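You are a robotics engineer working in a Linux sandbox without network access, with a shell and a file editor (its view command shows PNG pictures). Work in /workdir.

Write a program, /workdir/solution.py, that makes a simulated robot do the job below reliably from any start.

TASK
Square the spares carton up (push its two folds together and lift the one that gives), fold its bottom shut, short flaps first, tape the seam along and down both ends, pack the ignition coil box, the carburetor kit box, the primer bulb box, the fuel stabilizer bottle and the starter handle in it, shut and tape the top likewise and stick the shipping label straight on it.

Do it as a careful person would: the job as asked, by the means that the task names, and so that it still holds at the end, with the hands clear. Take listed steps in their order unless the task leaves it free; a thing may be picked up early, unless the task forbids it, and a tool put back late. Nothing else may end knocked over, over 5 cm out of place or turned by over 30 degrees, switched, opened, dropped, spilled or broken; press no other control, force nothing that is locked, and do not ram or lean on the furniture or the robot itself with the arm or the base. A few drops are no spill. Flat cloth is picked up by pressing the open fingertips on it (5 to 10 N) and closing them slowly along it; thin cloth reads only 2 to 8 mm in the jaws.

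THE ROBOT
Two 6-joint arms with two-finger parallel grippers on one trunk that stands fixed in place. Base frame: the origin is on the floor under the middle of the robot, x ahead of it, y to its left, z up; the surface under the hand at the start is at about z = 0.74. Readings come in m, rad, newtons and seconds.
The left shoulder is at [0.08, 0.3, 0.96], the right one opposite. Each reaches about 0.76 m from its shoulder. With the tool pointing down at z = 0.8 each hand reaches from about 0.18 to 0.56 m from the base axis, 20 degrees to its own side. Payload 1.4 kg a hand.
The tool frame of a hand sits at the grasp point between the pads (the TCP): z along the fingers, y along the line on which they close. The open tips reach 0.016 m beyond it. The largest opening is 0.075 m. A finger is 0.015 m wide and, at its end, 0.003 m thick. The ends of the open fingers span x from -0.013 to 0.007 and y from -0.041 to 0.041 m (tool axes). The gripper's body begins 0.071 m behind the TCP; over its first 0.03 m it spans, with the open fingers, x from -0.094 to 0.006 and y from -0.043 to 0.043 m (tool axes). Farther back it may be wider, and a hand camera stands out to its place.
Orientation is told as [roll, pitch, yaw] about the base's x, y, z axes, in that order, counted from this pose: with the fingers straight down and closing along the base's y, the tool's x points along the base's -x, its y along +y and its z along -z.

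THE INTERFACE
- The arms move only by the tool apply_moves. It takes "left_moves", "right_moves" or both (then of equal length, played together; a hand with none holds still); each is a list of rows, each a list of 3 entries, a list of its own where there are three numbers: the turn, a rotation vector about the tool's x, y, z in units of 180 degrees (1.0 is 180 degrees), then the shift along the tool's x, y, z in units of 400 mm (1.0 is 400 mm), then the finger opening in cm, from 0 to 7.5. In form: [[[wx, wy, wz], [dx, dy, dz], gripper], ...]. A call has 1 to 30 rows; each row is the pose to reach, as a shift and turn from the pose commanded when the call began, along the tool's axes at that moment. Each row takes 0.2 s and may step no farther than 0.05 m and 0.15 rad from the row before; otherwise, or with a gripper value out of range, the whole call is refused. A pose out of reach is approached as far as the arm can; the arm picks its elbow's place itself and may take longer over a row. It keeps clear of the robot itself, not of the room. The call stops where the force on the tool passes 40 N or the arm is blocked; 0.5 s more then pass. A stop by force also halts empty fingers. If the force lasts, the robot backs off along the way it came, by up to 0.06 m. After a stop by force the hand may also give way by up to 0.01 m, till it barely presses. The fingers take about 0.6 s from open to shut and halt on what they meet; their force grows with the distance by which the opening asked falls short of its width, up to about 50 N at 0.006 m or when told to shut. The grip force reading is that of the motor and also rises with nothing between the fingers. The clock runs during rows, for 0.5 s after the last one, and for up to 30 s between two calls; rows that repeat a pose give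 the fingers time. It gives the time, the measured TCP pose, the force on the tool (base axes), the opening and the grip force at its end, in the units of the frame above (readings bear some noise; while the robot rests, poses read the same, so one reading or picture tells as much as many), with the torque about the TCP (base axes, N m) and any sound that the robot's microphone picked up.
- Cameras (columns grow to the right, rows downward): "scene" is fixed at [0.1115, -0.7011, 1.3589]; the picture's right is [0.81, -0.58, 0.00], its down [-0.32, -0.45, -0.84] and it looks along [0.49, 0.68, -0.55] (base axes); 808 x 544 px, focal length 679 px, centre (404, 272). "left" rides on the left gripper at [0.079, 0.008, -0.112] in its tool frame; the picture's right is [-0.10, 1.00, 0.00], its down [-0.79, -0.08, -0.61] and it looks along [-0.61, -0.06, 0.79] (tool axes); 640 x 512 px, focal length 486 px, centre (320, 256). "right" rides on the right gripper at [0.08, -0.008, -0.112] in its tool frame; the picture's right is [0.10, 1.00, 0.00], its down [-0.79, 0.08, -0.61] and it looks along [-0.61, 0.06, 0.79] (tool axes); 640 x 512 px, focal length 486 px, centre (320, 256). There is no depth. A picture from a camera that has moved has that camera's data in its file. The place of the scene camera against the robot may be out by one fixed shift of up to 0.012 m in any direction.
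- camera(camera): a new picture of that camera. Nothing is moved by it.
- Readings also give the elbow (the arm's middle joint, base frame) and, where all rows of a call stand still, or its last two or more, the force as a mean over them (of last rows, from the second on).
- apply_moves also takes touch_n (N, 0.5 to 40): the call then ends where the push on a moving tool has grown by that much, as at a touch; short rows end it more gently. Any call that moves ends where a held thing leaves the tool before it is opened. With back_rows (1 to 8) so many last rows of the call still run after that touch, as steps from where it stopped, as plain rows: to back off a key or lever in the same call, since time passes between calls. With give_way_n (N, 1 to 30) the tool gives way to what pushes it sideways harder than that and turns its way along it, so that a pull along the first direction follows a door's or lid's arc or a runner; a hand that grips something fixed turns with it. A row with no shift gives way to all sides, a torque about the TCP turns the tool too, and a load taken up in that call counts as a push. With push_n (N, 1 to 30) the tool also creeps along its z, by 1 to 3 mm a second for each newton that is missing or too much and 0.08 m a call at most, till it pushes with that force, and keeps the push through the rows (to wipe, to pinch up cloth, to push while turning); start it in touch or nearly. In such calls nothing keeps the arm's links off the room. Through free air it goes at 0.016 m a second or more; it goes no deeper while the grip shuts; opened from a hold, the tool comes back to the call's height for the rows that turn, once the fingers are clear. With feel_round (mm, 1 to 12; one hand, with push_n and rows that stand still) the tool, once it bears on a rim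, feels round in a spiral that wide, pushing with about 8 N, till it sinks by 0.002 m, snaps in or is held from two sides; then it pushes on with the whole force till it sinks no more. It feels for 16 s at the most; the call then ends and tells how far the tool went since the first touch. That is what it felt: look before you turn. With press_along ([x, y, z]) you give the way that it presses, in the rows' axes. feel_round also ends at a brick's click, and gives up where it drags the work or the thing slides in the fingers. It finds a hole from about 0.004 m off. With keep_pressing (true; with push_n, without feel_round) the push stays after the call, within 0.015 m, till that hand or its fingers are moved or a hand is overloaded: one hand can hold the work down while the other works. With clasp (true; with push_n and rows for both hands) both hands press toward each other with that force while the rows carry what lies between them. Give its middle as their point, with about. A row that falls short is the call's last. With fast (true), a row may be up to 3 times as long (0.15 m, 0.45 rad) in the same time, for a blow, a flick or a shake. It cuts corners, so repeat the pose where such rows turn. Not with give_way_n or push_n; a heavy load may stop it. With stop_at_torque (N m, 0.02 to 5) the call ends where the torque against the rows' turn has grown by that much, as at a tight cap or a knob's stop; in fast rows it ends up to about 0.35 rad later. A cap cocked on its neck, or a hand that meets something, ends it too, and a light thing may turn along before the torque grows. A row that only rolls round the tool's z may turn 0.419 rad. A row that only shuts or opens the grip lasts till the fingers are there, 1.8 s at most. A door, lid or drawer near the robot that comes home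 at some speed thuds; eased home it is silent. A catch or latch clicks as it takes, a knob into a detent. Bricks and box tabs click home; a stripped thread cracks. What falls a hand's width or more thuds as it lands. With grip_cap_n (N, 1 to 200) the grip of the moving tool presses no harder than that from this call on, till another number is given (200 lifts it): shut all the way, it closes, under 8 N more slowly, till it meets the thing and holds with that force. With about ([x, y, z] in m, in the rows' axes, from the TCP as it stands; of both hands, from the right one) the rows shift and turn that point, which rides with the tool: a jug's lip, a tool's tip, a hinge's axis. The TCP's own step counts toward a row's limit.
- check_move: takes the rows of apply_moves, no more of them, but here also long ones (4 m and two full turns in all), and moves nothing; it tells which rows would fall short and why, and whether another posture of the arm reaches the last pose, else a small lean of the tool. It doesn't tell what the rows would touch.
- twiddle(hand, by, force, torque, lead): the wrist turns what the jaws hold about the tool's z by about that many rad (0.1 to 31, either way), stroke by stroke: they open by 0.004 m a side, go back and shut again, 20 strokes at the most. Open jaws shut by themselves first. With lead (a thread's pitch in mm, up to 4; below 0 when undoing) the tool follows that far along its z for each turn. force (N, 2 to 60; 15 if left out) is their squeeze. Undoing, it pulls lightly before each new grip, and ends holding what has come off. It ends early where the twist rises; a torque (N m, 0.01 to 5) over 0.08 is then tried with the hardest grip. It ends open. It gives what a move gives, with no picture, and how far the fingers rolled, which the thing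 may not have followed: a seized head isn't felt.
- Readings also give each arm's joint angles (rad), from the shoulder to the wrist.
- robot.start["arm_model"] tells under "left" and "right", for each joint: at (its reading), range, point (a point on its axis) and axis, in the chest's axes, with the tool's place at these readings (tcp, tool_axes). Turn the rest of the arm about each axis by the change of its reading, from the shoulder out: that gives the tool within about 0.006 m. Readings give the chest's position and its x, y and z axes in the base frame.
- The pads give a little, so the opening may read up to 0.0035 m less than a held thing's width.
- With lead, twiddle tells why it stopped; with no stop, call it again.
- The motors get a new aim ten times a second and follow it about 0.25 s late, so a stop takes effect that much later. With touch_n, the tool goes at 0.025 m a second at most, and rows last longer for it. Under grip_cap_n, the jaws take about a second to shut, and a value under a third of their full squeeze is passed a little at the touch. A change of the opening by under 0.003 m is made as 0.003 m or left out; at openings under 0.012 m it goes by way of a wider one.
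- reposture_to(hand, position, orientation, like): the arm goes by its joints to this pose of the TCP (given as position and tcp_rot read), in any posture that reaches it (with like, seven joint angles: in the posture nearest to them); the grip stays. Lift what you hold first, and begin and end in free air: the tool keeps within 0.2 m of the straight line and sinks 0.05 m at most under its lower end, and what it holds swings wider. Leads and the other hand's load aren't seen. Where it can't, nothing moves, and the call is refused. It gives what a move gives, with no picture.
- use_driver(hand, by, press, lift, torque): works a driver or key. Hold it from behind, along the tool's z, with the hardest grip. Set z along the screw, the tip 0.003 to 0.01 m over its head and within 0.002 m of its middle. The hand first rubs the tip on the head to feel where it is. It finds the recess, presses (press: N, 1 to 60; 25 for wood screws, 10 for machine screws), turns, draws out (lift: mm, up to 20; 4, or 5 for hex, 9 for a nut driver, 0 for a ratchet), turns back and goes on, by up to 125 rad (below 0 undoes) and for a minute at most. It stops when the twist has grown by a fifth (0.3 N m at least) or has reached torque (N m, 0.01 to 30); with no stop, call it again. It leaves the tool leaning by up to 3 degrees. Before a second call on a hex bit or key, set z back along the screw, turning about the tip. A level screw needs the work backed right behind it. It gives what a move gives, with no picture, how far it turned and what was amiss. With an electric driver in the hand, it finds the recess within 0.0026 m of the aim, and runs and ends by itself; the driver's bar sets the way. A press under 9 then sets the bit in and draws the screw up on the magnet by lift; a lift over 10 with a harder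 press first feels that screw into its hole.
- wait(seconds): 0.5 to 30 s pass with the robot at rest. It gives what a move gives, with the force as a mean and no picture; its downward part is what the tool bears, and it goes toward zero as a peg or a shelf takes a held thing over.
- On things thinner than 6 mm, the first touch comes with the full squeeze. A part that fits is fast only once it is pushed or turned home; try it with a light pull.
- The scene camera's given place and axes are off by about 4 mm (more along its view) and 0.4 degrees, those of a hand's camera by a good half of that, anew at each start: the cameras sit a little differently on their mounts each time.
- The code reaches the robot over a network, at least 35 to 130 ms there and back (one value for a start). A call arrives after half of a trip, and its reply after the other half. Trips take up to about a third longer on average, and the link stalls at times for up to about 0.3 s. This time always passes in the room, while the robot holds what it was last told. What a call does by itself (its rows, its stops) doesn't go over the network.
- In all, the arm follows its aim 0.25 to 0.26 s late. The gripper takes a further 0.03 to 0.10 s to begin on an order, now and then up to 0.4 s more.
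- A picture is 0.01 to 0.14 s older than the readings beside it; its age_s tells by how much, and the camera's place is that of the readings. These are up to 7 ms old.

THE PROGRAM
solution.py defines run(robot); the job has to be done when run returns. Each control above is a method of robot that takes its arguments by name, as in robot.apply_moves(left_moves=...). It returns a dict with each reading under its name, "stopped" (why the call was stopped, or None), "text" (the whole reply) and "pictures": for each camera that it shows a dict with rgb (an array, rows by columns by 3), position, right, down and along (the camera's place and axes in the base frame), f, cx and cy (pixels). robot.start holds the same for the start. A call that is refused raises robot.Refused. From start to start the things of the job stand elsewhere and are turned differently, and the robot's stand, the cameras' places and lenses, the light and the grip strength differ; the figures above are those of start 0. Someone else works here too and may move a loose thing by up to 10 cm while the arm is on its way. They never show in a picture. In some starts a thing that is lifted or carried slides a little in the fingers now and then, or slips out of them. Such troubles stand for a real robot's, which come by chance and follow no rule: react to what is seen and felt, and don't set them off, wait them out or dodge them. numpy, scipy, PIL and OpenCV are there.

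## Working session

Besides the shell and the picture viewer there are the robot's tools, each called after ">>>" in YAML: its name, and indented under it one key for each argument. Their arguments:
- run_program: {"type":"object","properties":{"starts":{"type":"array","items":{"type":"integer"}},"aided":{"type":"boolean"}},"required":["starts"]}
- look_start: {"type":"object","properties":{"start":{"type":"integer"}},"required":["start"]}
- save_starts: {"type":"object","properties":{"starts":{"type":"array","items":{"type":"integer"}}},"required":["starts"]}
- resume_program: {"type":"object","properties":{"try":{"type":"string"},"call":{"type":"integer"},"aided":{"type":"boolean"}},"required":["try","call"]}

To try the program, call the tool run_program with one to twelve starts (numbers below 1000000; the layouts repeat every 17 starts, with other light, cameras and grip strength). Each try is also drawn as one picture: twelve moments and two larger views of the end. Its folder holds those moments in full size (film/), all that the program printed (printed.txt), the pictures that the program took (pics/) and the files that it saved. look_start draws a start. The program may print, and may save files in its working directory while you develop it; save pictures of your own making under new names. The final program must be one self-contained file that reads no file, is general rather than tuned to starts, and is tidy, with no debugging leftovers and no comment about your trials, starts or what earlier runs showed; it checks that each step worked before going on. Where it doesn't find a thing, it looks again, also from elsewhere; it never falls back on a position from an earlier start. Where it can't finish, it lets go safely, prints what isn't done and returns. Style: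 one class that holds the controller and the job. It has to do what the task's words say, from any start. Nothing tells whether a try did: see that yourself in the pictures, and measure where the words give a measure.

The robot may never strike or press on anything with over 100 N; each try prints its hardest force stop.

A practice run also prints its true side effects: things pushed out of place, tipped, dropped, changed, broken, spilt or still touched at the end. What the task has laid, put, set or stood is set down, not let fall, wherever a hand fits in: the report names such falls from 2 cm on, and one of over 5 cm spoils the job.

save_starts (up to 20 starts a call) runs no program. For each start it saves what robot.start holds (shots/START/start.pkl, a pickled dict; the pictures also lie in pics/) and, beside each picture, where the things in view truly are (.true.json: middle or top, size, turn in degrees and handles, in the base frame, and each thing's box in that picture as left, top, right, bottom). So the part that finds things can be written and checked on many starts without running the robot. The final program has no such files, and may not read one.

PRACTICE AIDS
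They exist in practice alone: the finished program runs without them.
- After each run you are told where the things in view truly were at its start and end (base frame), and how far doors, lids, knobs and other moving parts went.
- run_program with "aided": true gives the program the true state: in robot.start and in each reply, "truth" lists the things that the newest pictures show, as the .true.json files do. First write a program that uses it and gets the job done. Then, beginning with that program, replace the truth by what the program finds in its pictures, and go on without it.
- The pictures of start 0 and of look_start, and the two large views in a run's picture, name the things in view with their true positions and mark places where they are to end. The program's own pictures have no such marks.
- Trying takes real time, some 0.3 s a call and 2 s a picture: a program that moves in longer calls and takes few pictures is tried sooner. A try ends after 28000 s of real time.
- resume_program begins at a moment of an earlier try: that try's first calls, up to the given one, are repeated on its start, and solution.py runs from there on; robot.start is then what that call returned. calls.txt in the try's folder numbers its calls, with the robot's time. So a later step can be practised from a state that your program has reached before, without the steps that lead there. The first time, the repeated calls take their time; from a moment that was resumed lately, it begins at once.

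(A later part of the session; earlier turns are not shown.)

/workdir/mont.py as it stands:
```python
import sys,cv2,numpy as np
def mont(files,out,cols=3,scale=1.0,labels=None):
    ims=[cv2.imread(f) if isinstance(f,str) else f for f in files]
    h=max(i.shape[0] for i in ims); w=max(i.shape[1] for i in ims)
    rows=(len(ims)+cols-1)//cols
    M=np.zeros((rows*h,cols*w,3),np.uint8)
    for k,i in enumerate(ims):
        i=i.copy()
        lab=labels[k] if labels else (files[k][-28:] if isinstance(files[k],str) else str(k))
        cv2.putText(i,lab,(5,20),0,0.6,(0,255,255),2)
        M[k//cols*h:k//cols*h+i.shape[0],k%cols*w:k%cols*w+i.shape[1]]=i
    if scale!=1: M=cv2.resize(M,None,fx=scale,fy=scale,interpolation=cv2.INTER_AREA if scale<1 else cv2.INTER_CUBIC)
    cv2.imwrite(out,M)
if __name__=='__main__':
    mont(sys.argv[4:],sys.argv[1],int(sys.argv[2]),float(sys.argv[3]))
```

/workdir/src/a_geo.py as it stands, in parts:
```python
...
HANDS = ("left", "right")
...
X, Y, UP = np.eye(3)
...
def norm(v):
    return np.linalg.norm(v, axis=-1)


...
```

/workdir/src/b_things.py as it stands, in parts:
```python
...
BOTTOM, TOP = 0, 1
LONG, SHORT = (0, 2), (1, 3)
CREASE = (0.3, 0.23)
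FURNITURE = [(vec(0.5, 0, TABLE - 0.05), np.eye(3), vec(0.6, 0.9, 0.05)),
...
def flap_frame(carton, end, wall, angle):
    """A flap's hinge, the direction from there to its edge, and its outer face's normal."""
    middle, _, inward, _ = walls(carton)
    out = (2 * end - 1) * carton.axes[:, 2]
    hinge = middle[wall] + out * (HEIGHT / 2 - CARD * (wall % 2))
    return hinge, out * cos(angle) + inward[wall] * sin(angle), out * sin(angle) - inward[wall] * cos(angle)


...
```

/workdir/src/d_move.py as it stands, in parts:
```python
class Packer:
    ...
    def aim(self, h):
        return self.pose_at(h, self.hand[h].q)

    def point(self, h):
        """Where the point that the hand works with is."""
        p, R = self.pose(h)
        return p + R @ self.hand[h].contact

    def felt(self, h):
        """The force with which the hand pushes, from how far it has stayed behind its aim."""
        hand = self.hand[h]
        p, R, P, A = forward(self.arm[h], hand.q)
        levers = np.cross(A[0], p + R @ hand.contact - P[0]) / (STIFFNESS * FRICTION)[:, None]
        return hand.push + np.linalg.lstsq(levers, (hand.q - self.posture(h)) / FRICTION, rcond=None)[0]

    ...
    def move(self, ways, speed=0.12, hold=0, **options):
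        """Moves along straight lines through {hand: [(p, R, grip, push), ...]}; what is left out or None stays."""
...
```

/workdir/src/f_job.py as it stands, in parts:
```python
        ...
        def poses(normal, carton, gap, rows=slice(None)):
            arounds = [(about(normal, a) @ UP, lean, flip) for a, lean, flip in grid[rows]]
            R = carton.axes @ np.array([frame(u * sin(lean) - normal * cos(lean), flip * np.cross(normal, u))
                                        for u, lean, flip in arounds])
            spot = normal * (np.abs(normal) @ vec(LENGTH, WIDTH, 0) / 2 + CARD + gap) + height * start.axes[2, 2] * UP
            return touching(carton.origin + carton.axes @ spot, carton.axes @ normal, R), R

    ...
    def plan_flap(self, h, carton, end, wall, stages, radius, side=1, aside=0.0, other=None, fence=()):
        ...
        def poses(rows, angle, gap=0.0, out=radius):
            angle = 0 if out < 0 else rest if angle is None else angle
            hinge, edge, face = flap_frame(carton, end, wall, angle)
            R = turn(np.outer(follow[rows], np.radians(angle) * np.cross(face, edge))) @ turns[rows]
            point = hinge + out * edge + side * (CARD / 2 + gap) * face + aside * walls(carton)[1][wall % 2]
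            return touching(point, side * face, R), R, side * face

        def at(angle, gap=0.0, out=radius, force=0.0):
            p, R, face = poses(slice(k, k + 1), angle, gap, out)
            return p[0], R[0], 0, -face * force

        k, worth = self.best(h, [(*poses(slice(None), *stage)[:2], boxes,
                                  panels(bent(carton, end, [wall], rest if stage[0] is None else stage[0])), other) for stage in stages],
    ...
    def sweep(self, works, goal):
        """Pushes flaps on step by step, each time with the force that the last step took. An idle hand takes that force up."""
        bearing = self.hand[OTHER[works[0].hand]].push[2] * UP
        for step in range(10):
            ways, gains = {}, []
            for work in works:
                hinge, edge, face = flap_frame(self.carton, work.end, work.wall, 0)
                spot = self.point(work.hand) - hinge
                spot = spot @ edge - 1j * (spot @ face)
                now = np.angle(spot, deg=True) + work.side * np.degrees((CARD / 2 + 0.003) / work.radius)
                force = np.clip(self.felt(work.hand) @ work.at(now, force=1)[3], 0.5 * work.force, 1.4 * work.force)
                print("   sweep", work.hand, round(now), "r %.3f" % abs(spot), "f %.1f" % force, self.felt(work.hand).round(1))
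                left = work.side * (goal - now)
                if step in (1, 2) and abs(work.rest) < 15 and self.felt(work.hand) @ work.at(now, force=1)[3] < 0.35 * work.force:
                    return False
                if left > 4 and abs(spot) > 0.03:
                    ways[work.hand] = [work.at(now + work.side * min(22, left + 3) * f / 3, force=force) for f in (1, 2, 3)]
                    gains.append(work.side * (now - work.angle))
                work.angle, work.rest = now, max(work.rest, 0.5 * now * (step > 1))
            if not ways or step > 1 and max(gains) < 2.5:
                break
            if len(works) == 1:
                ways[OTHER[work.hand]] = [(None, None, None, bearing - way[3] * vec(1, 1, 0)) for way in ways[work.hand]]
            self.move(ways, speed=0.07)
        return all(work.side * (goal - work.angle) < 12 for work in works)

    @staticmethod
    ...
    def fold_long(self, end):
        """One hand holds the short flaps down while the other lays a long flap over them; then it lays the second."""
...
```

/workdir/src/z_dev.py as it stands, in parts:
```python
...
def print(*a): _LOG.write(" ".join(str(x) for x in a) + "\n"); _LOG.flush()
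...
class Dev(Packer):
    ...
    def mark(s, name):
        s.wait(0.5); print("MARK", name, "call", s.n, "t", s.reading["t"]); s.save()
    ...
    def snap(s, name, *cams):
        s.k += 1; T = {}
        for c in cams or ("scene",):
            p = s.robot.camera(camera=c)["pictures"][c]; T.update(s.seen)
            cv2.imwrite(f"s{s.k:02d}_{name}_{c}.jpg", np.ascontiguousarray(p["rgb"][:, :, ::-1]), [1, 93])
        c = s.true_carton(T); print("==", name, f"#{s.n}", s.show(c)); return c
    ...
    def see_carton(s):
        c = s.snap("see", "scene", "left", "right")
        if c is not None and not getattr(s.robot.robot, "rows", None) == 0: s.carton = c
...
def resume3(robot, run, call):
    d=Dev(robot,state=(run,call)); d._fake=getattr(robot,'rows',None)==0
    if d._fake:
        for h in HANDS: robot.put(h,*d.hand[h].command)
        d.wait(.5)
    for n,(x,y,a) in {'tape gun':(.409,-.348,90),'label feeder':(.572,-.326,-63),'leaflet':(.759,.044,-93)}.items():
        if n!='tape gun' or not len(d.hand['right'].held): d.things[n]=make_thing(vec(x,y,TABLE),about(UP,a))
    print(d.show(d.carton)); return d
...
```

```bash
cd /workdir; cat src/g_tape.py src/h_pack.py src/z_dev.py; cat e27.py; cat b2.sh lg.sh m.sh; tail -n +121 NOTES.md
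```

```text
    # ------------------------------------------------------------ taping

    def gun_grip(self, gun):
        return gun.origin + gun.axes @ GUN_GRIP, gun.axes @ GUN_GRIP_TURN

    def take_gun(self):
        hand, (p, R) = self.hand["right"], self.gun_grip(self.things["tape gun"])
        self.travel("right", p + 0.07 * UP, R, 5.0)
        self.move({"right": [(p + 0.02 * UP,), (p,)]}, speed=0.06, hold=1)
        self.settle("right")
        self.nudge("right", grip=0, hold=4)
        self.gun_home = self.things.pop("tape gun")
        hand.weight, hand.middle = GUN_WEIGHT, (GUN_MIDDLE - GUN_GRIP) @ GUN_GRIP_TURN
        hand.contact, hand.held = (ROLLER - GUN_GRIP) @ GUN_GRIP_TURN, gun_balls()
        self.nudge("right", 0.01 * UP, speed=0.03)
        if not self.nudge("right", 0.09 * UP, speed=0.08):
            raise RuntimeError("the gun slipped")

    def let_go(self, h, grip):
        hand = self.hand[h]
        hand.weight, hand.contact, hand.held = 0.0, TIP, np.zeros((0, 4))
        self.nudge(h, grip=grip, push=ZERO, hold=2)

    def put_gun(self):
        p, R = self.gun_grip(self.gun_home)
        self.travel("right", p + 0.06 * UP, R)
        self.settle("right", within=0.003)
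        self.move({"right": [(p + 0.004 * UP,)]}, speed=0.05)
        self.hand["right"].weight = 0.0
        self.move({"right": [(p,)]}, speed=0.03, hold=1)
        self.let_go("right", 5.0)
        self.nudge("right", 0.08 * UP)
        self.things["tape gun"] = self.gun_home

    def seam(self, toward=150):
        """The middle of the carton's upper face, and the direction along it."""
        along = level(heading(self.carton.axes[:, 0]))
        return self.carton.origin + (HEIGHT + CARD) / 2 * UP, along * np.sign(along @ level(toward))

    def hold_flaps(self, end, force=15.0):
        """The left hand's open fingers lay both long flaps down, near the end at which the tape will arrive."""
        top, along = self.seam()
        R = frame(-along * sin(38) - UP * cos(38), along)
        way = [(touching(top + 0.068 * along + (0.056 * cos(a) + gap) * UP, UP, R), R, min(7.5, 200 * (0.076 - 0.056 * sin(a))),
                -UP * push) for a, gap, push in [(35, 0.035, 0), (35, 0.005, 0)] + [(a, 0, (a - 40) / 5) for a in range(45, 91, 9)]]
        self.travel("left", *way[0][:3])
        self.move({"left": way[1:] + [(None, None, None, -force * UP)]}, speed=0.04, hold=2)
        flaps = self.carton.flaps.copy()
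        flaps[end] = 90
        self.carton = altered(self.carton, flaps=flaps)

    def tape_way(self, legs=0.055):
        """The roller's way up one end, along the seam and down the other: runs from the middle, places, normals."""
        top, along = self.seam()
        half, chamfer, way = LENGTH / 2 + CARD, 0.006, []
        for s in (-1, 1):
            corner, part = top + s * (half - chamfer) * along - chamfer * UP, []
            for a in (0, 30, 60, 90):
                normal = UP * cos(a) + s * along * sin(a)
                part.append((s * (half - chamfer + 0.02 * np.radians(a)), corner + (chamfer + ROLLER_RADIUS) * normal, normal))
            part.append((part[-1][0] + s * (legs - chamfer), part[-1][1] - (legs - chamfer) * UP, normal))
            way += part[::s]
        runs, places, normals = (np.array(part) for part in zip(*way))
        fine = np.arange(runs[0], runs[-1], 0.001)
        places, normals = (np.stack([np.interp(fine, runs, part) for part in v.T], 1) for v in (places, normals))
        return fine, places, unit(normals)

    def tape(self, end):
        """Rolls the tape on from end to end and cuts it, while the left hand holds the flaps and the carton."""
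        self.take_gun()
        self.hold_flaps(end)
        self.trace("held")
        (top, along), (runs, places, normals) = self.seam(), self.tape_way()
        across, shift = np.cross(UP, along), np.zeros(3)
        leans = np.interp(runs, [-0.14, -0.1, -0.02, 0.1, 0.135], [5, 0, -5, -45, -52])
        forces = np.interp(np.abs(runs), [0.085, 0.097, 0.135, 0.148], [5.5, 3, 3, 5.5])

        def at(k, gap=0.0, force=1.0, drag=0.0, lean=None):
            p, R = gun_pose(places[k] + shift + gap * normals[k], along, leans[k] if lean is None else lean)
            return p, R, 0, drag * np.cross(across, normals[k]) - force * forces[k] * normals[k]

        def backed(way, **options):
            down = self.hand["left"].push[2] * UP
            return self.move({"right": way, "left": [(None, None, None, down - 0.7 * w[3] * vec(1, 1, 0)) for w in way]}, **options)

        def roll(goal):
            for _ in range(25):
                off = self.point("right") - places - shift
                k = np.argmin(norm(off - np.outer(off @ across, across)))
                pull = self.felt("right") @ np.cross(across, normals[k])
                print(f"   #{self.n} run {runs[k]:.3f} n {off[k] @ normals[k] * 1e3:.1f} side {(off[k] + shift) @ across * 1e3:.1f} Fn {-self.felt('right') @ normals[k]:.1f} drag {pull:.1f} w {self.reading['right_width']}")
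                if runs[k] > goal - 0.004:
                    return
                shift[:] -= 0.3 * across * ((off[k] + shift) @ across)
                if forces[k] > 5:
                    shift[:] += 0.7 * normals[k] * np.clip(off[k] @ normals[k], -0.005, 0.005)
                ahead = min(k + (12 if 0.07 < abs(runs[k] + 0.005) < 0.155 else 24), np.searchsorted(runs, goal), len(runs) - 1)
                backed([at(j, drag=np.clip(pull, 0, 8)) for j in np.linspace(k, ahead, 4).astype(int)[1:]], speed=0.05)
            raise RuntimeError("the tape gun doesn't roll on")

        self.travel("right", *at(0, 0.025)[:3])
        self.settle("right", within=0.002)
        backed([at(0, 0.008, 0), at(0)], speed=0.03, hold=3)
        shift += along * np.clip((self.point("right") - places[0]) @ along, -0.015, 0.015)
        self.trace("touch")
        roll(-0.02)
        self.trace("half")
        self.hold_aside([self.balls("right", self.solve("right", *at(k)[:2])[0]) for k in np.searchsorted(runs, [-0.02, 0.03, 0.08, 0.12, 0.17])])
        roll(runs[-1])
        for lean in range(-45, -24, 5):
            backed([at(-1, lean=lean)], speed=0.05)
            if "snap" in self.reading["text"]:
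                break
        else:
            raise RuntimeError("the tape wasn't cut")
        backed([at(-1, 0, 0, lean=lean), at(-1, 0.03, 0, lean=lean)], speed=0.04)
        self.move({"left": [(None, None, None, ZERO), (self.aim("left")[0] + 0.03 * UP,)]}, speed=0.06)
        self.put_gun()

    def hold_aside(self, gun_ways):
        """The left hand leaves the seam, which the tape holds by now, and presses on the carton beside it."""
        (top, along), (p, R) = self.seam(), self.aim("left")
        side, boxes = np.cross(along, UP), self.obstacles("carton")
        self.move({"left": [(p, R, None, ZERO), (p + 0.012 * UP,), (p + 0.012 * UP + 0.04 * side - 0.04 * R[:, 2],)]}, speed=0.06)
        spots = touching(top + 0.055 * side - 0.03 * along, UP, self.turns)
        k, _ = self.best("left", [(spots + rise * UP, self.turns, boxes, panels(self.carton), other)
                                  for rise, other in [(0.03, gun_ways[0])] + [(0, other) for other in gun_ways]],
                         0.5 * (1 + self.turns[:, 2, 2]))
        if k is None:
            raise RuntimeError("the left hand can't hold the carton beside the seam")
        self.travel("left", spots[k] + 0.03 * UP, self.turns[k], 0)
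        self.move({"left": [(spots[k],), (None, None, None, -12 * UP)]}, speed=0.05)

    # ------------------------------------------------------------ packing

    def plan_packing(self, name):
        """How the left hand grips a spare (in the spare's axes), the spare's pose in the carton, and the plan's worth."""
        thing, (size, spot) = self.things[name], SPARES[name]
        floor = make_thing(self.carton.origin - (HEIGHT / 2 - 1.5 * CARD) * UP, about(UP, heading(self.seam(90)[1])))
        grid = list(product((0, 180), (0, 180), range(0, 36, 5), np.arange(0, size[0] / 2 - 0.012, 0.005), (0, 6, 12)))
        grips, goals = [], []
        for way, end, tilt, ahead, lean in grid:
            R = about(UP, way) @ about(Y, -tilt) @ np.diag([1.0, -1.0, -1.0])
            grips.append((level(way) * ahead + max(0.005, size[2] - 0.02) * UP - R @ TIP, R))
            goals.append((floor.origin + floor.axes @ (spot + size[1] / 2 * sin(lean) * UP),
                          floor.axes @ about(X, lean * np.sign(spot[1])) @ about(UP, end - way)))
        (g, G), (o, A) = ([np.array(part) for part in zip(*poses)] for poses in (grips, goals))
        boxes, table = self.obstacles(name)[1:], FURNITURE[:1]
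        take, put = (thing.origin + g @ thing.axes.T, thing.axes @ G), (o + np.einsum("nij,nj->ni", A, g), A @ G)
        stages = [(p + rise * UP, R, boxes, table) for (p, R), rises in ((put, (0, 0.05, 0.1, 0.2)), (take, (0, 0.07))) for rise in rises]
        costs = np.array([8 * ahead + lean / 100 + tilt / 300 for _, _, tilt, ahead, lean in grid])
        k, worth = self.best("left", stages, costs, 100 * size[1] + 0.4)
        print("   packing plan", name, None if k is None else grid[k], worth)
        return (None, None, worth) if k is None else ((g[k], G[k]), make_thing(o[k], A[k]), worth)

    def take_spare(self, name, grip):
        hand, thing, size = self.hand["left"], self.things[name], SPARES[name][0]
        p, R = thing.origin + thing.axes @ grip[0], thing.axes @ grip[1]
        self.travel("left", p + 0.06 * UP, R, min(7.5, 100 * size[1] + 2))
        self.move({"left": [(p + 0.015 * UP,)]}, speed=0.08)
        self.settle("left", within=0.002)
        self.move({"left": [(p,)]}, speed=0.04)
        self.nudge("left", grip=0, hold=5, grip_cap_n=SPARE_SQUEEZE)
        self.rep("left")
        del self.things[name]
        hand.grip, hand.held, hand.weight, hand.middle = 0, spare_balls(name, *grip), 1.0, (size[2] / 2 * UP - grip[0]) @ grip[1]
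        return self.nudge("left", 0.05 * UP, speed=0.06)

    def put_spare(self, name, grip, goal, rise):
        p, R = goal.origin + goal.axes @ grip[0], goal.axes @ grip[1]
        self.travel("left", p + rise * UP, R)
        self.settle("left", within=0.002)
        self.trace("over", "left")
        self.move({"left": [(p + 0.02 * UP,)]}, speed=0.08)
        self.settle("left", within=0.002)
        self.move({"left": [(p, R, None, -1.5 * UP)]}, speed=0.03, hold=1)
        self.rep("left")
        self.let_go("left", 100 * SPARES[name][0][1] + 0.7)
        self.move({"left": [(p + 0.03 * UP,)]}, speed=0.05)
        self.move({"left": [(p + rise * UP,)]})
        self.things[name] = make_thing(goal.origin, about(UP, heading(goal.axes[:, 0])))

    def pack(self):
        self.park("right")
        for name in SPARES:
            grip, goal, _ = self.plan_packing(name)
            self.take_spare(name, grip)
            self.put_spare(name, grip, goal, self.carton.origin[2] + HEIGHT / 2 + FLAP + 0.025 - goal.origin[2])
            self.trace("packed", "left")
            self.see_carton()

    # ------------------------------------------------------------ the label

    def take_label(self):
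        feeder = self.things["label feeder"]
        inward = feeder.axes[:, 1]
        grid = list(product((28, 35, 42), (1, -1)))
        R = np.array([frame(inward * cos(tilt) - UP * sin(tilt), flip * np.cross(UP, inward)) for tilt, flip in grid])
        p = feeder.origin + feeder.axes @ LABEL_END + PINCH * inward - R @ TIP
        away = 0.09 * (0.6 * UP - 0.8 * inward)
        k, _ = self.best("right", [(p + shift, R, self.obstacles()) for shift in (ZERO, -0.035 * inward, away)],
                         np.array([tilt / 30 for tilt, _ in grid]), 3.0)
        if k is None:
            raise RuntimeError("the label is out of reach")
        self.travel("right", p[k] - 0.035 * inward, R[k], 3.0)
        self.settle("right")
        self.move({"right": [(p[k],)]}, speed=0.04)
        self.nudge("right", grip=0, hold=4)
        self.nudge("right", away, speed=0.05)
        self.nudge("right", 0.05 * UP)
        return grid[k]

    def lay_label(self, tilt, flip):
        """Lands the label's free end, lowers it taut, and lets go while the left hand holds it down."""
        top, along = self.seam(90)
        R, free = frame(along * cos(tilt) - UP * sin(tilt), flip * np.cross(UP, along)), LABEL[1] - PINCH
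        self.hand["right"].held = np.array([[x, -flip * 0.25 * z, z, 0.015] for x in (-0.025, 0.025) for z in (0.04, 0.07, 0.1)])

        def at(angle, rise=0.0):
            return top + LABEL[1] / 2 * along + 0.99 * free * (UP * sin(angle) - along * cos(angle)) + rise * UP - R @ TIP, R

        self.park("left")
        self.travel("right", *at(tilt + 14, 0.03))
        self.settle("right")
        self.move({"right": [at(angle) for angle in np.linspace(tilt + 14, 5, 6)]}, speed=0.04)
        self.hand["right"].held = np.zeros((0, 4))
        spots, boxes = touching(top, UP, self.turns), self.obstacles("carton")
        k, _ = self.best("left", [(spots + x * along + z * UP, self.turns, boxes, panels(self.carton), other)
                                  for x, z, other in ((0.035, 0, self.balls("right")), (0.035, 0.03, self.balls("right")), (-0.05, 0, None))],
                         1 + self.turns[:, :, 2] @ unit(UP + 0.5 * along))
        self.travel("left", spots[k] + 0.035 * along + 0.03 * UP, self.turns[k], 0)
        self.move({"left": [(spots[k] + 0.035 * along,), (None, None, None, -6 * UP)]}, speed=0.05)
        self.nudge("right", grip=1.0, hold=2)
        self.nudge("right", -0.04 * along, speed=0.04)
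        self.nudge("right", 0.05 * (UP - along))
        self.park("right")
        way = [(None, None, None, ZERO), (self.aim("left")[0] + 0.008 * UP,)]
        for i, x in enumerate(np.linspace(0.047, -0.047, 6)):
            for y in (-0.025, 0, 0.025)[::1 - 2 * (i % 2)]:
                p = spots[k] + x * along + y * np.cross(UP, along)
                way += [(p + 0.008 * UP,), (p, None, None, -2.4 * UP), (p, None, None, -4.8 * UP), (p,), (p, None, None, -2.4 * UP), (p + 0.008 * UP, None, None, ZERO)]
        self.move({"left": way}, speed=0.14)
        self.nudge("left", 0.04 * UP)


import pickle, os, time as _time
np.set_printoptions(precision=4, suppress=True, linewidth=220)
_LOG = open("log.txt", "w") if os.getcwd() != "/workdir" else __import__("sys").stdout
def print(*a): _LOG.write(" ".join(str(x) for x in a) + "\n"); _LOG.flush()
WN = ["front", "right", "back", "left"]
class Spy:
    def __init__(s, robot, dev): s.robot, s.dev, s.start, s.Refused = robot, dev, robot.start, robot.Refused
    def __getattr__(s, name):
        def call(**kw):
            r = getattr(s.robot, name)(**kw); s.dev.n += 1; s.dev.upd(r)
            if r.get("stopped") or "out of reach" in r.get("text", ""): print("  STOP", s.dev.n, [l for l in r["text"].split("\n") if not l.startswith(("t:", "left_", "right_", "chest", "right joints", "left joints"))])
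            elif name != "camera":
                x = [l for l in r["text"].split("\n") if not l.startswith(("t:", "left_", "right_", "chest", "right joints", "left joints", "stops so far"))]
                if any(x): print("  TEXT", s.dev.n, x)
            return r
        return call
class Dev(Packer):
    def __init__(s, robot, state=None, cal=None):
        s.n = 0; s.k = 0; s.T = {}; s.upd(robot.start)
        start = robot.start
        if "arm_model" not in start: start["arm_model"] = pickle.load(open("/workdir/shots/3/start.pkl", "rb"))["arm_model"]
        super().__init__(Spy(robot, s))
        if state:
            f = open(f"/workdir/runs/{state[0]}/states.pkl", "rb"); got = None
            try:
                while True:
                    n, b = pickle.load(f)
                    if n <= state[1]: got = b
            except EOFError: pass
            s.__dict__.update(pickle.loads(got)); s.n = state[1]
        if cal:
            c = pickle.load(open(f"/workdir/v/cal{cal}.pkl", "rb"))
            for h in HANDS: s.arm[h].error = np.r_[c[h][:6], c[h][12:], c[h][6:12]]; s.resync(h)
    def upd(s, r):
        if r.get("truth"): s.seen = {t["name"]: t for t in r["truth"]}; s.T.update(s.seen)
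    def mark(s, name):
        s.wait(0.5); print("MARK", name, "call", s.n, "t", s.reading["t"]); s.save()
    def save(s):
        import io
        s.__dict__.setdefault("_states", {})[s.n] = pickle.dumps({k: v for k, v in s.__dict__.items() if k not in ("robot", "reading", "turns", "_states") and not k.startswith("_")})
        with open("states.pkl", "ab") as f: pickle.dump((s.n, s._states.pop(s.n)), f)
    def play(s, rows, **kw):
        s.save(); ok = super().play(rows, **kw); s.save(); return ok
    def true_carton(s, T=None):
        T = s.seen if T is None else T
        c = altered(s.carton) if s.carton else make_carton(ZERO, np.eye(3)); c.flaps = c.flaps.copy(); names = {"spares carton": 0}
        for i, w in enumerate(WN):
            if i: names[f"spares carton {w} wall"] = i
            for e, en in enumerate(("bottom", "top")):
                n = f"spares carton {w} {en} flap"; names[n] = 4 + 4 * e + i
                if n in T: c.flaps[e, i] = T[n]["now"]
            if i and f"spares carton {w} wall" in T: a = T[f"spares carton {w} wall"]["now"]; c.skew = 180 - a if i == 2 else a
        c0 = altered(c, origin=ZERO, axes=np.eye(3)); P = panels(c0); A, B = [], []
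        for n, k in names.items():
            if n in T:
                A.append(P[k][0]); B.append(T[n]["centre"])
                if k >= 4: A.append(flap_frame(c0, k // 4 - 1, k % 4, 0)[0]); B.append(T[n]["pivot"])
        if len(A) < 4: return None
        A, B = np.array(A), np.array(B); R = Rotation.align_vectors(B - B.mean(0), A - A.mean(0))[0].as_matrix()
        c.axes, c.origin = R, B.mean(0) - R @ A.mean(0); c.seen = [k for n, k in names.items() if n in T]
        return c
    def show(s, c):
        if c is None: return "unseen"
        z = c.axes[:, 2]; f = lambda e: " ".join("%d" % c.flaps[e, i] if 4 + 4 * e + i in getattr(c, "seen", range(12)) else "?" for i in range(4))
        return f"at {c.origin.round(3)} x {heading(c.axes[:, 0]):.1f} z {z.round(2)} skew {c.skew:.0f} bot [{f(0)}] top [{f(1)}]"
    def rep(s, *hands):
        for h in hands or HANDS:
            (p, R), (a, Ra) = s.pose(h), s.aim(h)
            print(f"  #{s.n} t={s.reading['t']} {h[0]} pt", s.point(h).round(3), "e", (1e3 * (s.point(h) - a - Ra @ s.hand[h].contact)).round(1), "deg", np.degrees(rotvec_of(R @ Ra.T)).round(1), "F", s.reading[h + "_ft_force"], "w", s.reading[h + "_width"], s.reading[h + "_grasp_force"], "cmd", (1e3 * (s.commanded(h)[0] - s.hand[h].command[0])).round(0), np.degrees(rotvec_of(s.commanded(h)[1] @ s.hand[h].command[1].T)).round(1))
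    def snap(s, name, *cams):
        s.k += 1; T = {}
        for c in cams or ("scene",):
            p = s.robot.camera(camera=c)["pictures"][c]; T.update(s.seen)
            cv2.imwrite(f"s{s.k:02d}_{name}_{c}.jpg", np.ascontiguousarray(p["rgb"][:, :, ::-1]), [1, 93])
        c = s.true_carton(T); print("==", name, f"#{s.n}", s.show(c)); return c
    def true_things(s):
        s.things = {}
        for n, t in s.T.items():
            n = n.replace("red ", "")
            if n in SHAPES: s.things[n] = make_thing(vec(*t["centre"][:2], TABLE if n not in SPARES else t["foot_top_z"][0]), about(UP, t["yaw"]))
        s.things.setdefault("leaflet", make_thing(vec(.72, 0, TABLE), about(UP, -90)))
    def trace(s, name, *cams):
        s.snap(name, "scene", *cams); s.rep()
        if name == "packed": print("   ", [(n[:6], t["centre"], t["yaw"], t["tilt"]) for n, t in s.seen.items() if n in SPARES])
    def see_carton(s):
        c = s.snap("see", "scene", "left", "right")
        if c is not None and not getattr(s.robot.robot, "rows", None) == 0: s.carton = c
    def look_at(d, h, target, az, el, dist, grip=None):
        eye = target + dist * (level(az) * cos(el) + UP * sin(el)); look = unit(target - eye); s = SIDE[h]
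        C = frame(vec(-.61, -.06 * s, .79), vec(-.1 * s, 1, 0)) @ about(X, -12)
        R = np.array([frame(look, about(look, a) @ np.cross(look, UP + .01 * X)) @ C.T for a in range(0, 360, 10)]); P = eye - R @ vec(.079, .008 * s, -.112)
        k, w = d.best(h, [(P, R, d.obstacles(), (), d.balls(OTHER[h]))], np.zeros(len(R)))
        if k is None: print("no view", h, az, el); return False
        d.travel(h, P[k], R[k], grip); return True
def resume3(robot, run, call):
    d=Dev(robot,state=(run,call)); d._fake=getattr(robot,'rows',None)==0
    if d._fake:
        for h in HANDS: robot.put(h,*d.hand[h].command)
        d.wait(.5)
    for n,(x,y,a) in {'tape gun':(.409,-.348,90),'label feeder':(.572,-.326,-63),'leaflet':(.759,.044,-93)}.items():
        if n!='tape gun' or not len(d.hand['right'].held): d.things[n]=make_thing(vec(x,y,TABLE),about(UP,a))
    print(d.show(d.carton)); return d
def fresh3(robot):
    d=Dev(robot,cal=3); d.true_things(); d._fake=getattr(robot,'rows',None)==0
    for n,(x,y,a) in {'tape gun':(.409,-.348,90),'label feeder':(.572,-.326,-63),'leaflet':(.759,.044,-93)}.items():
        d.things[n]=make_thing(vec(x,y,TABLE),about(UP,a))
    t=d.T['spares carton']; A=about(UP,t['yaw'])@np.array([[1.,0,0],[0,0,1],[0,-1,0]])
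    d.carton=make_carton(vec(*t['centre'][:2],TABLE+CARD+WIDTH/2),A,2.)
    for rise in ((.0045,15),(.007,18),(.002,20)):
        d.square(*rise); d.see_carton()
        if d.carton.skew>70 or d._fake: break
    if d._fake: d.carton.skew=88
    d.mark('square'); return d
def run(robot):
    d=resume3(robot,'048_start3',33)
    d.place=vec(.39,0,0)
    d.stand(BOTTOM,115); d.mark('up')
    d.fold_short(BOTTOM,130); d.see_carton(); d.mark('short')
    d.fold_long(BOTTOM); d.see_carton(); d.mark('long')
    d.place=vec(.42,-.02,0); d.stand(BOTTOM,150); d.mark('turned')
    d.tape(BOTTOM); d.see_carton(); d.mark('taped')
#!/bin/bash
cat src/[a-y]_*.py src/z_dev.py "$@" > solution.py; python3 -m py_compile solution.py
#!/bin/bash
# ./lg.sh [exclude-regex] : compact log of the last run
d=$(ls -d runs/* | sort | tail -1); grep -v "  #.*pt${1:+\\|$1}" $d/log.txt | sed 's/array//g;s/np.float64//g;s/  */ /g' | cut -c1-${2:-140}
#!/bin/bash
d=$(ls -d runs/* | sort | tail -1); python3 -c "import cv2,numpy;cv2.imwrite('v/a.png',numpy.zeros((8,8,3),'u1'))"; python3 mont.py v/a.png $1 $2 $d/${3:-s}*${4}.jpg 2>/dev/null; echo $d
```

View /workdir/start0/pics/000_scene.png

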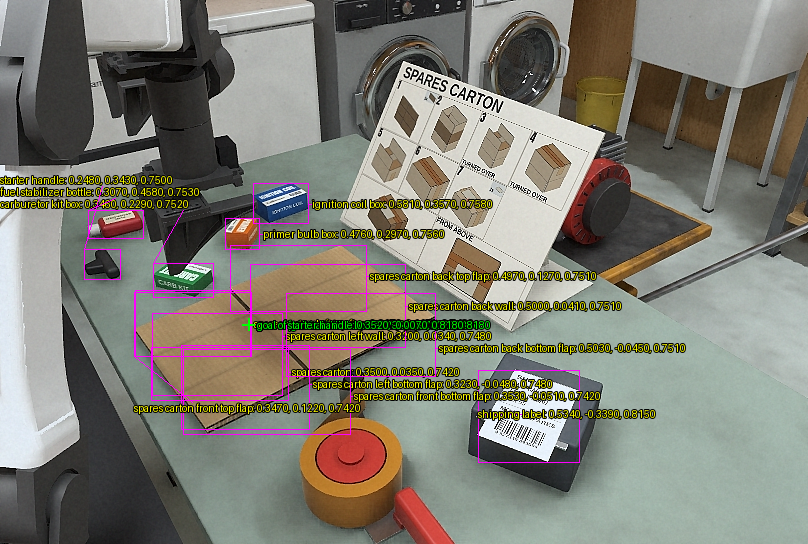

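```bash
cd /workdir; sed 's/array//g;s/np.float64//g;s/  */ /g' runs/053_start3/log.txt | cut -c1-200 | sed -n 1,95p; cat runs/054_start3/log.txt | sed 's/array//g;s/np.float64//g;s/  */ /g' | cut -c1-200 | head -40
```

```text
at [0.389 0.001 0.819] x -90.2 z [ 1. -0. 0.] skew 87 bot [? 0 0 0] top [? 0 ? 0]
 clasp [-1. -0. -0.] {'right': (330, 46, -1), 'left': (24, 52, 1)} 0.58
 carry plan -90 90 0.5825568633104309
== see #41 at [ 0.388 -0.001 0.864] x -90.3 z [ 0. -0. -1.] skew 89 bot [1 0 0 0] top [0 0 ? 0]
 clasp [-1. -0. -0.] {'right': (36, 46, -1), 'left': (24, 52, 1)} 1.17
 carry plan 0 115 1.1666666666666667
== see #49 at [0.39 0.002 0.864] x -65.1 z [-0. 0. -1.] skew 89 bot [1 0 0 0] top [0 0 0 0]
MARK up call 50 t 88.9
 plans [[0.61, 1.03]]
== start #55 at [0.39 0.003 0.864] x -65.0 z [ 0. -0. -1.] skew 88 bot [1 0 0 1] top [0 0 ? 0]
 #55 t=97.2 l pt [0.341 0.103 0.96 ] e [-2.4 0.4 -0.7] deg [0.2 0.3 0.1] F [-0.7, 1.6, -0.9] w 0.0 36.4 cmd [ 2. -5. 7.] [-2. -1.3 -0.3]
 #55 t=97.2 r pt [ 0.417 -0.108 0.89 ] e [-1.6 0.5 -2.3] deg [-0.2 0.5 0.1] F [0.7, -1.2, 0.5] w 0.0 38.0 cmd [-5. 3. -5.] [0.4 2.2 0.4]
 sweep left -2 r 0.052 f 2.2 [ 0.3 -0.5 -0.4]
 sweep left 15 r 0.050 f 4.1 [ 1.3 -3.4 -2.4]
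 sweep left 32 r 0.050 f 6.2 [ 2.6 -5. -4.7]
 sweep left 51 r 0.051 f 6.2 [ 2.9 -5.4 -7.4]
 sweep left 67 r 0.052 f 6.2 [ 2. -4.2 -9.9]
 sweep left 95 r 0.048 f 5.3 [-0.7 -0.1 -5.4]
 sweep right -1 r 0.050 f 2.2 [ 0.2 -0. 0.5]
 sweep right 15 r 0.050 f 4.3 [-1.2 3.8 -2.1]
 sweep right 37 r 0.050 f 5.1 [-1.8 3.7 -2.9]
 sweep right 59 r 0.050 f 5.9 [-1.5 2.8 -5. ]
 sweep right 82 r 0.050 f 6.2 [-1. 1.5 -6.8]
 sweep right 98 r 0.049 f 5.4 [-0.2 0.1 -5.5]
 sweep left 40 r 0.055 f 2.2 [ 0.3 -0.1 -0.5]
 sweep right 98 r 0.049 f 3.7 [-0.3 0.4 -3.8]
 sweep left 64 r 0.053 f 2.2 [ 1. -1. -1.8]
 sweep right 98 r 0.050 f 3.5 [-0.3 0.4 -3.6]
 sweep left 86 r 0.053 f 2.9 [ 1.2 -0.3 -2.8]
 sweep right 98 r 0.050 f 3.5 [-0.4 0.4 -3.6]
 sweep left 93 r 0.053 f 2.6 [ 0.4 0.2 -2.6]
 sweep right 98 r 0.050 f 3.5 [-0.4 0.4 -3.6]
 sweep left 93 r 0.053 f 2.6 [ 0.4 0.2 -2.6]
 sweep right 98 r 0.050 f 3.5 [-0.4 0.4 -3.6]
 sweep left 112 r 0.052 f 3.6 [ 0.4 0.5 -3.8]
 sweep right 117 r 0.049 f 5.6 [ 0.8 -1. -5.7]
 sweep left 132 r 0.052 f 3.6 [-0.4 2.3 -2.9]
 sweep right 140 r 0.050 f 4.8 [ 0.9 -2.8 -4. ]
== bent #74 at [ 0.387 -0.002 0.864] x -71.3 z [-0. -0. -1.] skew 88 bot [-1 133 -1 132] top [1 0 0 0]
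 #74 t=122.8 l pt [0.363 0.06 0.878] e [ 0.7 -0.2 1.1] deg [-0.1 0.2 -0.6] F [0.9, -2.7, 1.6] w 0.0 36.2 cmd [ 5. -3. 7.] [-0.7 -1.1 0.3]
 #74 t=122.8 r pt [ 0.4 -0.073 0.873] e [-1.1 -6.5 -2.8] deg [-1.1 -0.1 -0.4] F [-2.5, 1.9, 1.5] w 0.0 37.9 cmd [11. 5. 8.] [ 1.8 -3.1 -0. ]
== see #79 at [ 0.388 -0.002 0.864] x -71.3 z [-0. 0. -1.] skew 87 bot [-1 80 -1 79] top [0 0 ? 0]
MARK short call 80 t 135.8
 straddle left 0 (22, 0.024) 1.125035637731322
 straddle left 2 False -inf
 straddle right 0 (22, 0.024) 1.1254836865176958
 straddle right 2 False -inf
 plans [[1.13, 0.69, 0.77], [1.13, 0.15, 0.66]]
== above #88 at [ 0.388 -0.002 0.864] x -71.3 z [-0. 0. -1.] skew 87 bot [-1 80 -1 79] top [? ? 0 ?]
 #88 t=149.2 l pt [0.412 0.006 0.942] e [ 1.4 -0.5 0.9] deg [-0.2 -0.3 -0.1] F [-0.7, 0.1, -0.8] w 0.0751 0.1 cmd [ 5. -1. -1.] [-0.6 -1.1 0.4]
 #88 t=149.2 r pt [ 0.299 -0.063 0.966] e [-0.9 0.1 0.2] deg [0.2 0.2 0.2] F [-0.3, -0.7, 0.9] w 0.0 38.1 cmd [-0. -2. 1.] [-0.1 0.1 0.2]
== straddled #91 at [ 0.388 -0.002 0.864] x -71.3 z [-0. 0. -1.] skew 87 bot [-1 97 -1 97] top [0 ? 0 0]
 #91 t=151.1 l pt [0.408 0.007 0.905] e [-2.6 0.9 -1. ] deg [ 0.4 0.7 -0.3] F [0.2, -0.4, 2.4] w 0.0751 0.0 cmd [-0. 2. 3.] [ 0.5 -0.2 0. ]
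 #91 t=151.1 r pt [ 0.317 -0.058 0.963] e [-1.3 -1.6 -3.6] deg [-0.5 0.6 -0.2] F [-0.7, -0.6, -0.5] w 0.0 37.8 cmd [-1. 0. 1.] [ 0.4 -0.2 -0.5]
 sweep right -5 r 0.052 f 2.7 [-0. 0.2 0.3]
 sweep right 20 r 0.051 f 2.7 [ 1.7 1.3 -0.6]
 sweep right 47 r 0.040 f 3.0 [ 2.4 2.4 -1.2]
 sweep right 96 r 0.035 f 2.7 [ 1.7 1.6 -0.3]
== first #96 at [0.414 0.01 0.864] x -55.8 z [ 0. -0. -1.] skew 88 bot [1 80 -1 86] top [0 0 ? 0]
 #96 t=157.8 l pt [ 0.398 -0.008 1.008] e [ 8.4 -6.9 9.1] deg [-3. -1.9 0.4] F [0.4, -1.5, -0.4] w 0.0751 0.1 cmd [-1. 11. 5.] [1. 0.5 0.1]
 #96 t=157.8 r pt [ 0.334 -0.07 0.848] e [-42.7 -33.2 -67.5] deg [-10.1 12.5 -0.4] F [0.0, 0.4, 0.6] w 0.0 38.5 cmd [2. 1. 3.] [ 0.3 -0.1 -0.3]
 sweep left -5 r 0.049 f 2.7 [-0.1 0.9 1. ]
 sweep left 23 r 0.048 f 2.7 [-1.4 -1.2 -0.2]
== bent #102 at [ 0.348 -0.005 0.862] x -34.9 z [ 0.02 0.03 -1. ] skew 90 bot [1 80 16 80] top [18 0 0 ?]
 #102 t=170.8 l pt [0.439 0.026 0.914] e [28.7 27.3 -2.8] deg [ 3.5 -1.3 6.8] F [7.8, 6.3, 11.0] w 0.0 39.9 cmd [-3. -1. -0.] [-0.5 0.9 -1.3]
 #102 t=170.8 r pt [ 0.329 -0.081 0.838] e [-47.7 -44.2 -78. ] deg [-12.5 14.1 -1.7] F [-2.9, -4.1, 1.1] w 0.0 37.8 cmd [ 6. -1. 1.] [-0.1 -1.1 -0.8]
== see #107 at [0.408 0.006 0.864] x -73.4 z [ 0. 0. -1.] skew 88 bot [1 80 5 79] top [7 0 0 0]
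MARK long call 108 t 180.1
 clasp [-1. -0. -0.] {'right': (60, 58, -1), 'left': (24, 52, 1)} 0.6
 carry plan 0 150 0.5955840618444269
== see #116 at [ 0.416 -0.019 0.864] x -29.1 z [ 0. 0. -1.] skew 88 bot [1 80 5 79] top [7 0 ? 0]
MARK turned call 117 t 202.4
== held #129 at [0.344 0.028 0.898] x -28.1 z [ 0.47 -0.28 -0.83] skew 88 bot [1 98 5 146] top [6 ? ? 0]
 #129 t=227.2 l pt [0.317 0.051 0.863] e [-39.9 36.9 -53.4] deg [ 9.5 10.6 -1. ] F [0.5, 0.3, 3.9] w 0.0416 0.0 cmd [ 0. -5. 2.] [-0.8 -0.4 -0.3]
 #129 t=227.2 r pt [ 0.459 -0.207 0.869] e [ 1.6 -1.8 -1.8] deg [-0. 0.3 -0. ] F [0.1, -0.4, -5.2] w 0.0218 52.3 cmd [-2. 2. -6.] [ 1.2 0.7 -0.5]
== touch #135 at [0.312 0.04 0.864] x -29.1 z [ 0. 0. -1.] skew 87 bot [1 87 5 96] top [6 ? ? 0]
 #135 t=238.7 l pt [0.323 0.048 0.862] e [-34.3 33.9 -54.2] deg [ 8.6 9.6 -0.6] F [-0.9, -0.6, 1.4] w 0.0416 0.0 cmd [0. 2. 3.] [ 0.2 -0.6 0.1]
 #135 t=238.7 r pt [ 0.464 -0.059 0.851] e [-57.9 18.6 -7.9] deg [ 2.2 11.1 4.9] F [0.7, 0.0, -4.6] w 0.0218 51.8 cmd [ 1. -0. -3.] [0.1 0.1 0.3]
 #135 run -0.183 n -44.6 side 11.9 Fn 0.7 drag 0.7 w 0.0218
 #136 run -0.058 n -48.7 side 10.9 Fn -0.7 drag 0.5 w 0.0218
 #137 run -0.014 n -38.9 side 17.8 Fn -1.2 drag 0.1 w 0.0218
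== half #138 at [0.299 0.051 0.864] x -29.5 z [ 0. 0. -1.] skew 87 bot [1 87 5 94] top [6 1 ? 0]
 #138 t=243.5 l pt [0.311 0.059 0.855] e [-45.5 44.7 -60.7] deg [11.2 12.1 -0.8] F [0.2, 0.4, 0.0] w 0.0418 0.1 cmd [ 6. -8. 7.] [-2.1 -1.8 0.4]
 #138 t=243.5 r pt [ 0.404 -0.032 0.883] e [-29.1 -12. -38.9] deg [-3.5 8.6 -0.1] F [2.4, 0.3, -3.8] w 0.0218 51.4 cmd [-5. 6. -5.] [0.3 1.9 2.5]
 #141 run -0.021 n -41.0 side 18.6 Fn -1.9 drag 1.1 w 0.0218
 #142 run 0.031 n -50.4 side 23.7 Fn -1.3 drag 0.4 w 0.0218
 #143 run 0.168 n -51.5 side 18.3 Fn -0.1 drag -0.0 w 0.0218
 #144 run 0.172 n -41.4 side -2.4 Fn 0.4 drag 0.1 w 0.0218
 #145 run 0.173 n -44.7 side -0.6 Fn -0.6 drag -0.6 w 0.0218
 #146 run 0.172 n -44.9 side -1.2 Fn -0.8 drag -0.8 w 0.0218
 #147 run 0.171 n -44.9 side -0.6 Fn -0.5 drag -0.3 w 0.0218
 #148 run 0.170 n -44.4 side -0.8 Fn -0.3 drag -0.2 w 0.0218
 #149 run 0.169 n -44.4 side -1.5 Fn -0.6 drag -0.4 w 0.0218
 #150 run 0.169 n -44.9 side -1.1 Fn -0.7 drag -0.5 w 0.0218
 #151 run 0.168 n -44.3 side -0.5 Fn -0.4 drag -0.2 w 0.0218
at [ 0.388 -0.002 0.864] x -71.3 z [-0. 0. -1.] skew 87 bot [-1 80 -1 79] top [0 0 ? 0]
toward [0.9474 0.3201 0. ]
== a #94 at [ 0.388 -0.001 0.864] x -71.3 z [ 0. 0. -1.] skew 87 bot [-1 97 -1 ?] top [0 0 ? ?]
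 [([-0.002, -0.022, -0.042]), ([ 0.031, 0.085, -0.099])] [([ 0.3, -0.4, 4.7]), ([-0.2, -0. , -0.3])]
== b #99 at [0.407 0.008 0.864] x -70.3 z [ 0. -0. -1.] skew 87 bot [-1 98 -1 98] top [0 0 ? ?]
 [([-0.006, -0.043, -0.041]), ([ 0.029, 0.114, -0.103])] [([ 0.6, -1.8, 4.1]), ([ 0.2, 0.4, -0.1])]
== c #103 at [ 0.372 -0.005 0.864] x -70.4 z [ 0. -0. -1.] skew 87 bot [-1 107 -1 ?] top [1 0 ? ?]
 [([-0.003, -0.003, -0.032]), ([ 0.028, 0.115, -0.103])] [([-0.1, 1.5, 1.4]), ([ 0.4, 0.5, -0.2])]
== d #107 at [ 0.383 -0.002 0.865] x -69.9 z [-0.02 -0.01 -1. ] skew 87 bot [-1 109 -1 110] top [1 0 ? ?]
 [([-0.004, -0.018, -0.028]), ([ 0.028, 0.115, -0.103])] [([ 0.4, -1.2, 6.8]), ([ 0.4, 0.5, -0.2])]
== e #111 at [ 0.368 -0.007 0.864] x -69.7 z [-0. -0. -1.] skew 87 bot [-1 109 -2 ?] top [2 0 ? ?]
 [([-0.007, 0.006, -0.017]), ([ 0.028, 0.115, -0.103])] [([0.4, 1. , 2.7]), ([ 0.4, 0.5, -0.2])]
```

```bash
cd /workdir; python3 mont.py v/a.png 3 0.65 $(ls runs/053_start3/s*_scene.jpg | sed -n 3,11p); ls runs/053_start3/*.jpg | head -30; cat fk.py
```

```text
runs/053_start3/s04_see_left.jpg
runs/053_start3/s04_see_right.jpg
runs/053_start3/s04_see_scene.jpg
runs/053_start3/s05_see_left.jpg
runs/053_start3/s05_see_right.jpg
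runs/053_start3/s05_see_scene.jpg
runs/053_start3/s06_start_scene.jpg
runs/053_start3/s07_bent_scene.jpg
runs/053_start3/s08_see_left.jpg
runs/053_start3/s08_see_right.jpg
runs/053_start3/s08_see_scene.jpg
runs/053_start3/s09_above_left.jpg
runs/053_start3/s09_above_scene.jpg
runs/053_start3/s10_straddled_left.jpg
runs/053_start3/s10_straddled_scene.jpg
runs/053_start3/s11_first_scene.jpg
runs/053_start3/s12_bent_scene.jpg
runs/053_start3/s13_see_left.jpg
runs/053_start3/s13_see_right.jpg
runs/053_start3/s13_see_scene.jpg
runs/053_start3/s14_see_left.jpg
runs/053_start3/s14_see_right.jpg
runs/053_start3/s14_see_scene.jpg
runs/053_start3/s15_held_scene.jpg
runs/053_start3/s16_touch_scene.jpg
runs/053_start3/s17_half_scene.jpg
"""python fk.py START : runs solution.py on the kinematic stand-in"""
import sys,runpy,time,os,fake,lay
os.chdir('/workdir'); st=int(sys.argv[1]); T=list(lay.truth(st).values()); os.makedirs('tmp/f',exist_ok=True); os.chdir('tmp/f')
G=runpy.run_path('/workdir/solution.py'); t=time.time()
try: G['run'](fake.Fake(G,st,truth=T))
finally: print(open('log.txt').read()[-int(sys.argv[2]) if len(sys.argv)>2 else -6000:]); print('cpu',round(time.time()-t,1))
```

```bash
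cd /workdir; python3 - <<'E'
import re
s=open('src/f_job.py').read()
s=s.replace("""            p, R, face = poses(slice(k, k + 1), angle, gap, out)
            return p[0], R[0], 0, -face * force
""","""            p, R, face = poses(slice(k, k + 1), angle, gap, out)
            down = face * face[2] - UP
            return p[0], R[0], 0, force * (down * min(GRAB / (norm(down) + 1e-6), 1 / (abs(face[2]) + 1e-6)) * (face[2] > -0.2) - face)
""")
s=s.replace("""                force = np.clip(self.felt(work.hand) @ work.at(now, force=1)[3], 0.5 * work.force, 1.4 * work.force)
""","""                felt = -work.side * self.felt(work.hand) @ flap_frame(self.carton, work.end, work.wall, now)[2]
                force = np.clip(felt, 0.5 * work.force, 1.4 * work.force)
""")
s=s.replace("""abs(work.rest) < 15 and self.felt(work.hand) @ work.at(now, force=1)[3] < 0.35 * work.force:""","""abs(work.rest) < 15 and felt < 0.35 * work.force:""")
s=s.replace("""            self.move(ways, speed=0.07)
        return all""","""            self.move(ways, speed=0.07)
            self.probe()
        return all""")
open('src/f_job.py','w').write(s)
s=open('src/b_things.py').read()
s=s.replace("CREASE = (0.3, 0.23)","CREASE, GRAB = (0.3, 0.23), 0.8")
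open('src/b_things.py','w').write(s)
s=open('src/z_dev.py').read()
s=s.replace("    def see_carton(s):","    def probe(s):\n        if getattr(s,'verbose',0): s.snap('p'); print('     e',[((1e3*(s.point(h)-s.aim(h)[0]-s.aim(h)[1]@s.hand[h].contact)).round(0), s.felt(h).round(1)) for h in HANDS])\n    def see_carton(s):")
open('src/z_dev.py','w').write(s)
E
cat > e28.py <<'E'
def run(robot):
    d=resume3(robot,'053_start3',80); d.verbose=1
    d.fold_long(BOTTOM); d.see_carton(); d.mark('long')
E
./b2.sh e28.py; python3 fk.py 3 1500
```

```text
388 -0.002  0.864] x -71.3 z [-0.  0. -1.] skew 87 bot [-1 80 -1 79] top [0 0 ? 0]
   straddle left 0 (22, 0.024) 1.125035637731322
   straddle left 2 False -inf
   straddle right 0 (22, 0.024) 1.1254836865176958
   straddle right 2 False -inf
   plans [[1.13, 0.69, 0.77], [1.13, 0.15, 0.66]]
== above #87 at [0.357 0.123 0.819] x -76.5 z [0.97 0.23 0.  ] skew 2 bot [0 0 0 0] top [? ? 0 ?]
  #87 t=7.7 l pt [0.411 0.006 0.941] e [ 0. -0. -0.] deg [ 0. -0.  0.] F [0.1, -0.2, 0.1] w 0.0751 0.0 cmd [-1.  2. -1.] [ 0.5  0.1 -0. ]
  #87 t=7.7 r pt [ 0.298 -0.063  0.961] e [-1.2  0.6 -4.9] deg [-0.2  0.6 -0.2] F [0.1, 0.5, 0.1] w 0.0751 0.1 cmd [-1. -2. -3.] [-0.6  0.5 -0.2]
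== straddled #90 at [0.357 0.123 0.819] x -76.5 z [0.97 0.23 0.  ] skew 2 bot [0 0 0 0] top [? ? 0 ?]
  #90 t=9.4 l pt [0.402 0.011 0.889] e [ -8.7   4.9 -17.3] deg [ 1.8  3.  -0.1] F [0.1, -0.2, 0.1] w 0.0751 0.0 cmd [-1.  2. -1.] [ 0.5  0.1 -0. ]
  #90 t=9.4 r pt [ 0.322 -0.056  0.97 ] e [3.8 0.7 3.5] deg [ 0.3 -0.8  0.2] F [0.1, 0.5, 0.1] w 0.0751 0.1 cmd [-1. -2. -3.] [-0.5  0.5 -0.2]
   sweep right 2 r 0.058 f 2.7 [-0.3 -0.9  0.2]
== p #92 at [0.357 0.123 0.819] x -76.5 z [0.97 0.23 0.  ] skew 2 bot [0 0 0 0] top [? ? 0 ?]
     e [(array([-18.,   3., -19.]), array([-0. ,  0. ,  0.1])), (array([  3.,  -8., -13.]), array([-0.3, -0.8,  0.1]))]
   sweep right 31 r 0.043 f 2.7 [-0.3 -0.8  0.1]
== see #96 at [0.357 0.123 0.819] x -76.5 z [0.97 0.23 0.  ] skew 2 bot [0 0 0 0] top [? ? 0 ?]
MARK long call 97 t 13.9

cpu 4.3
```

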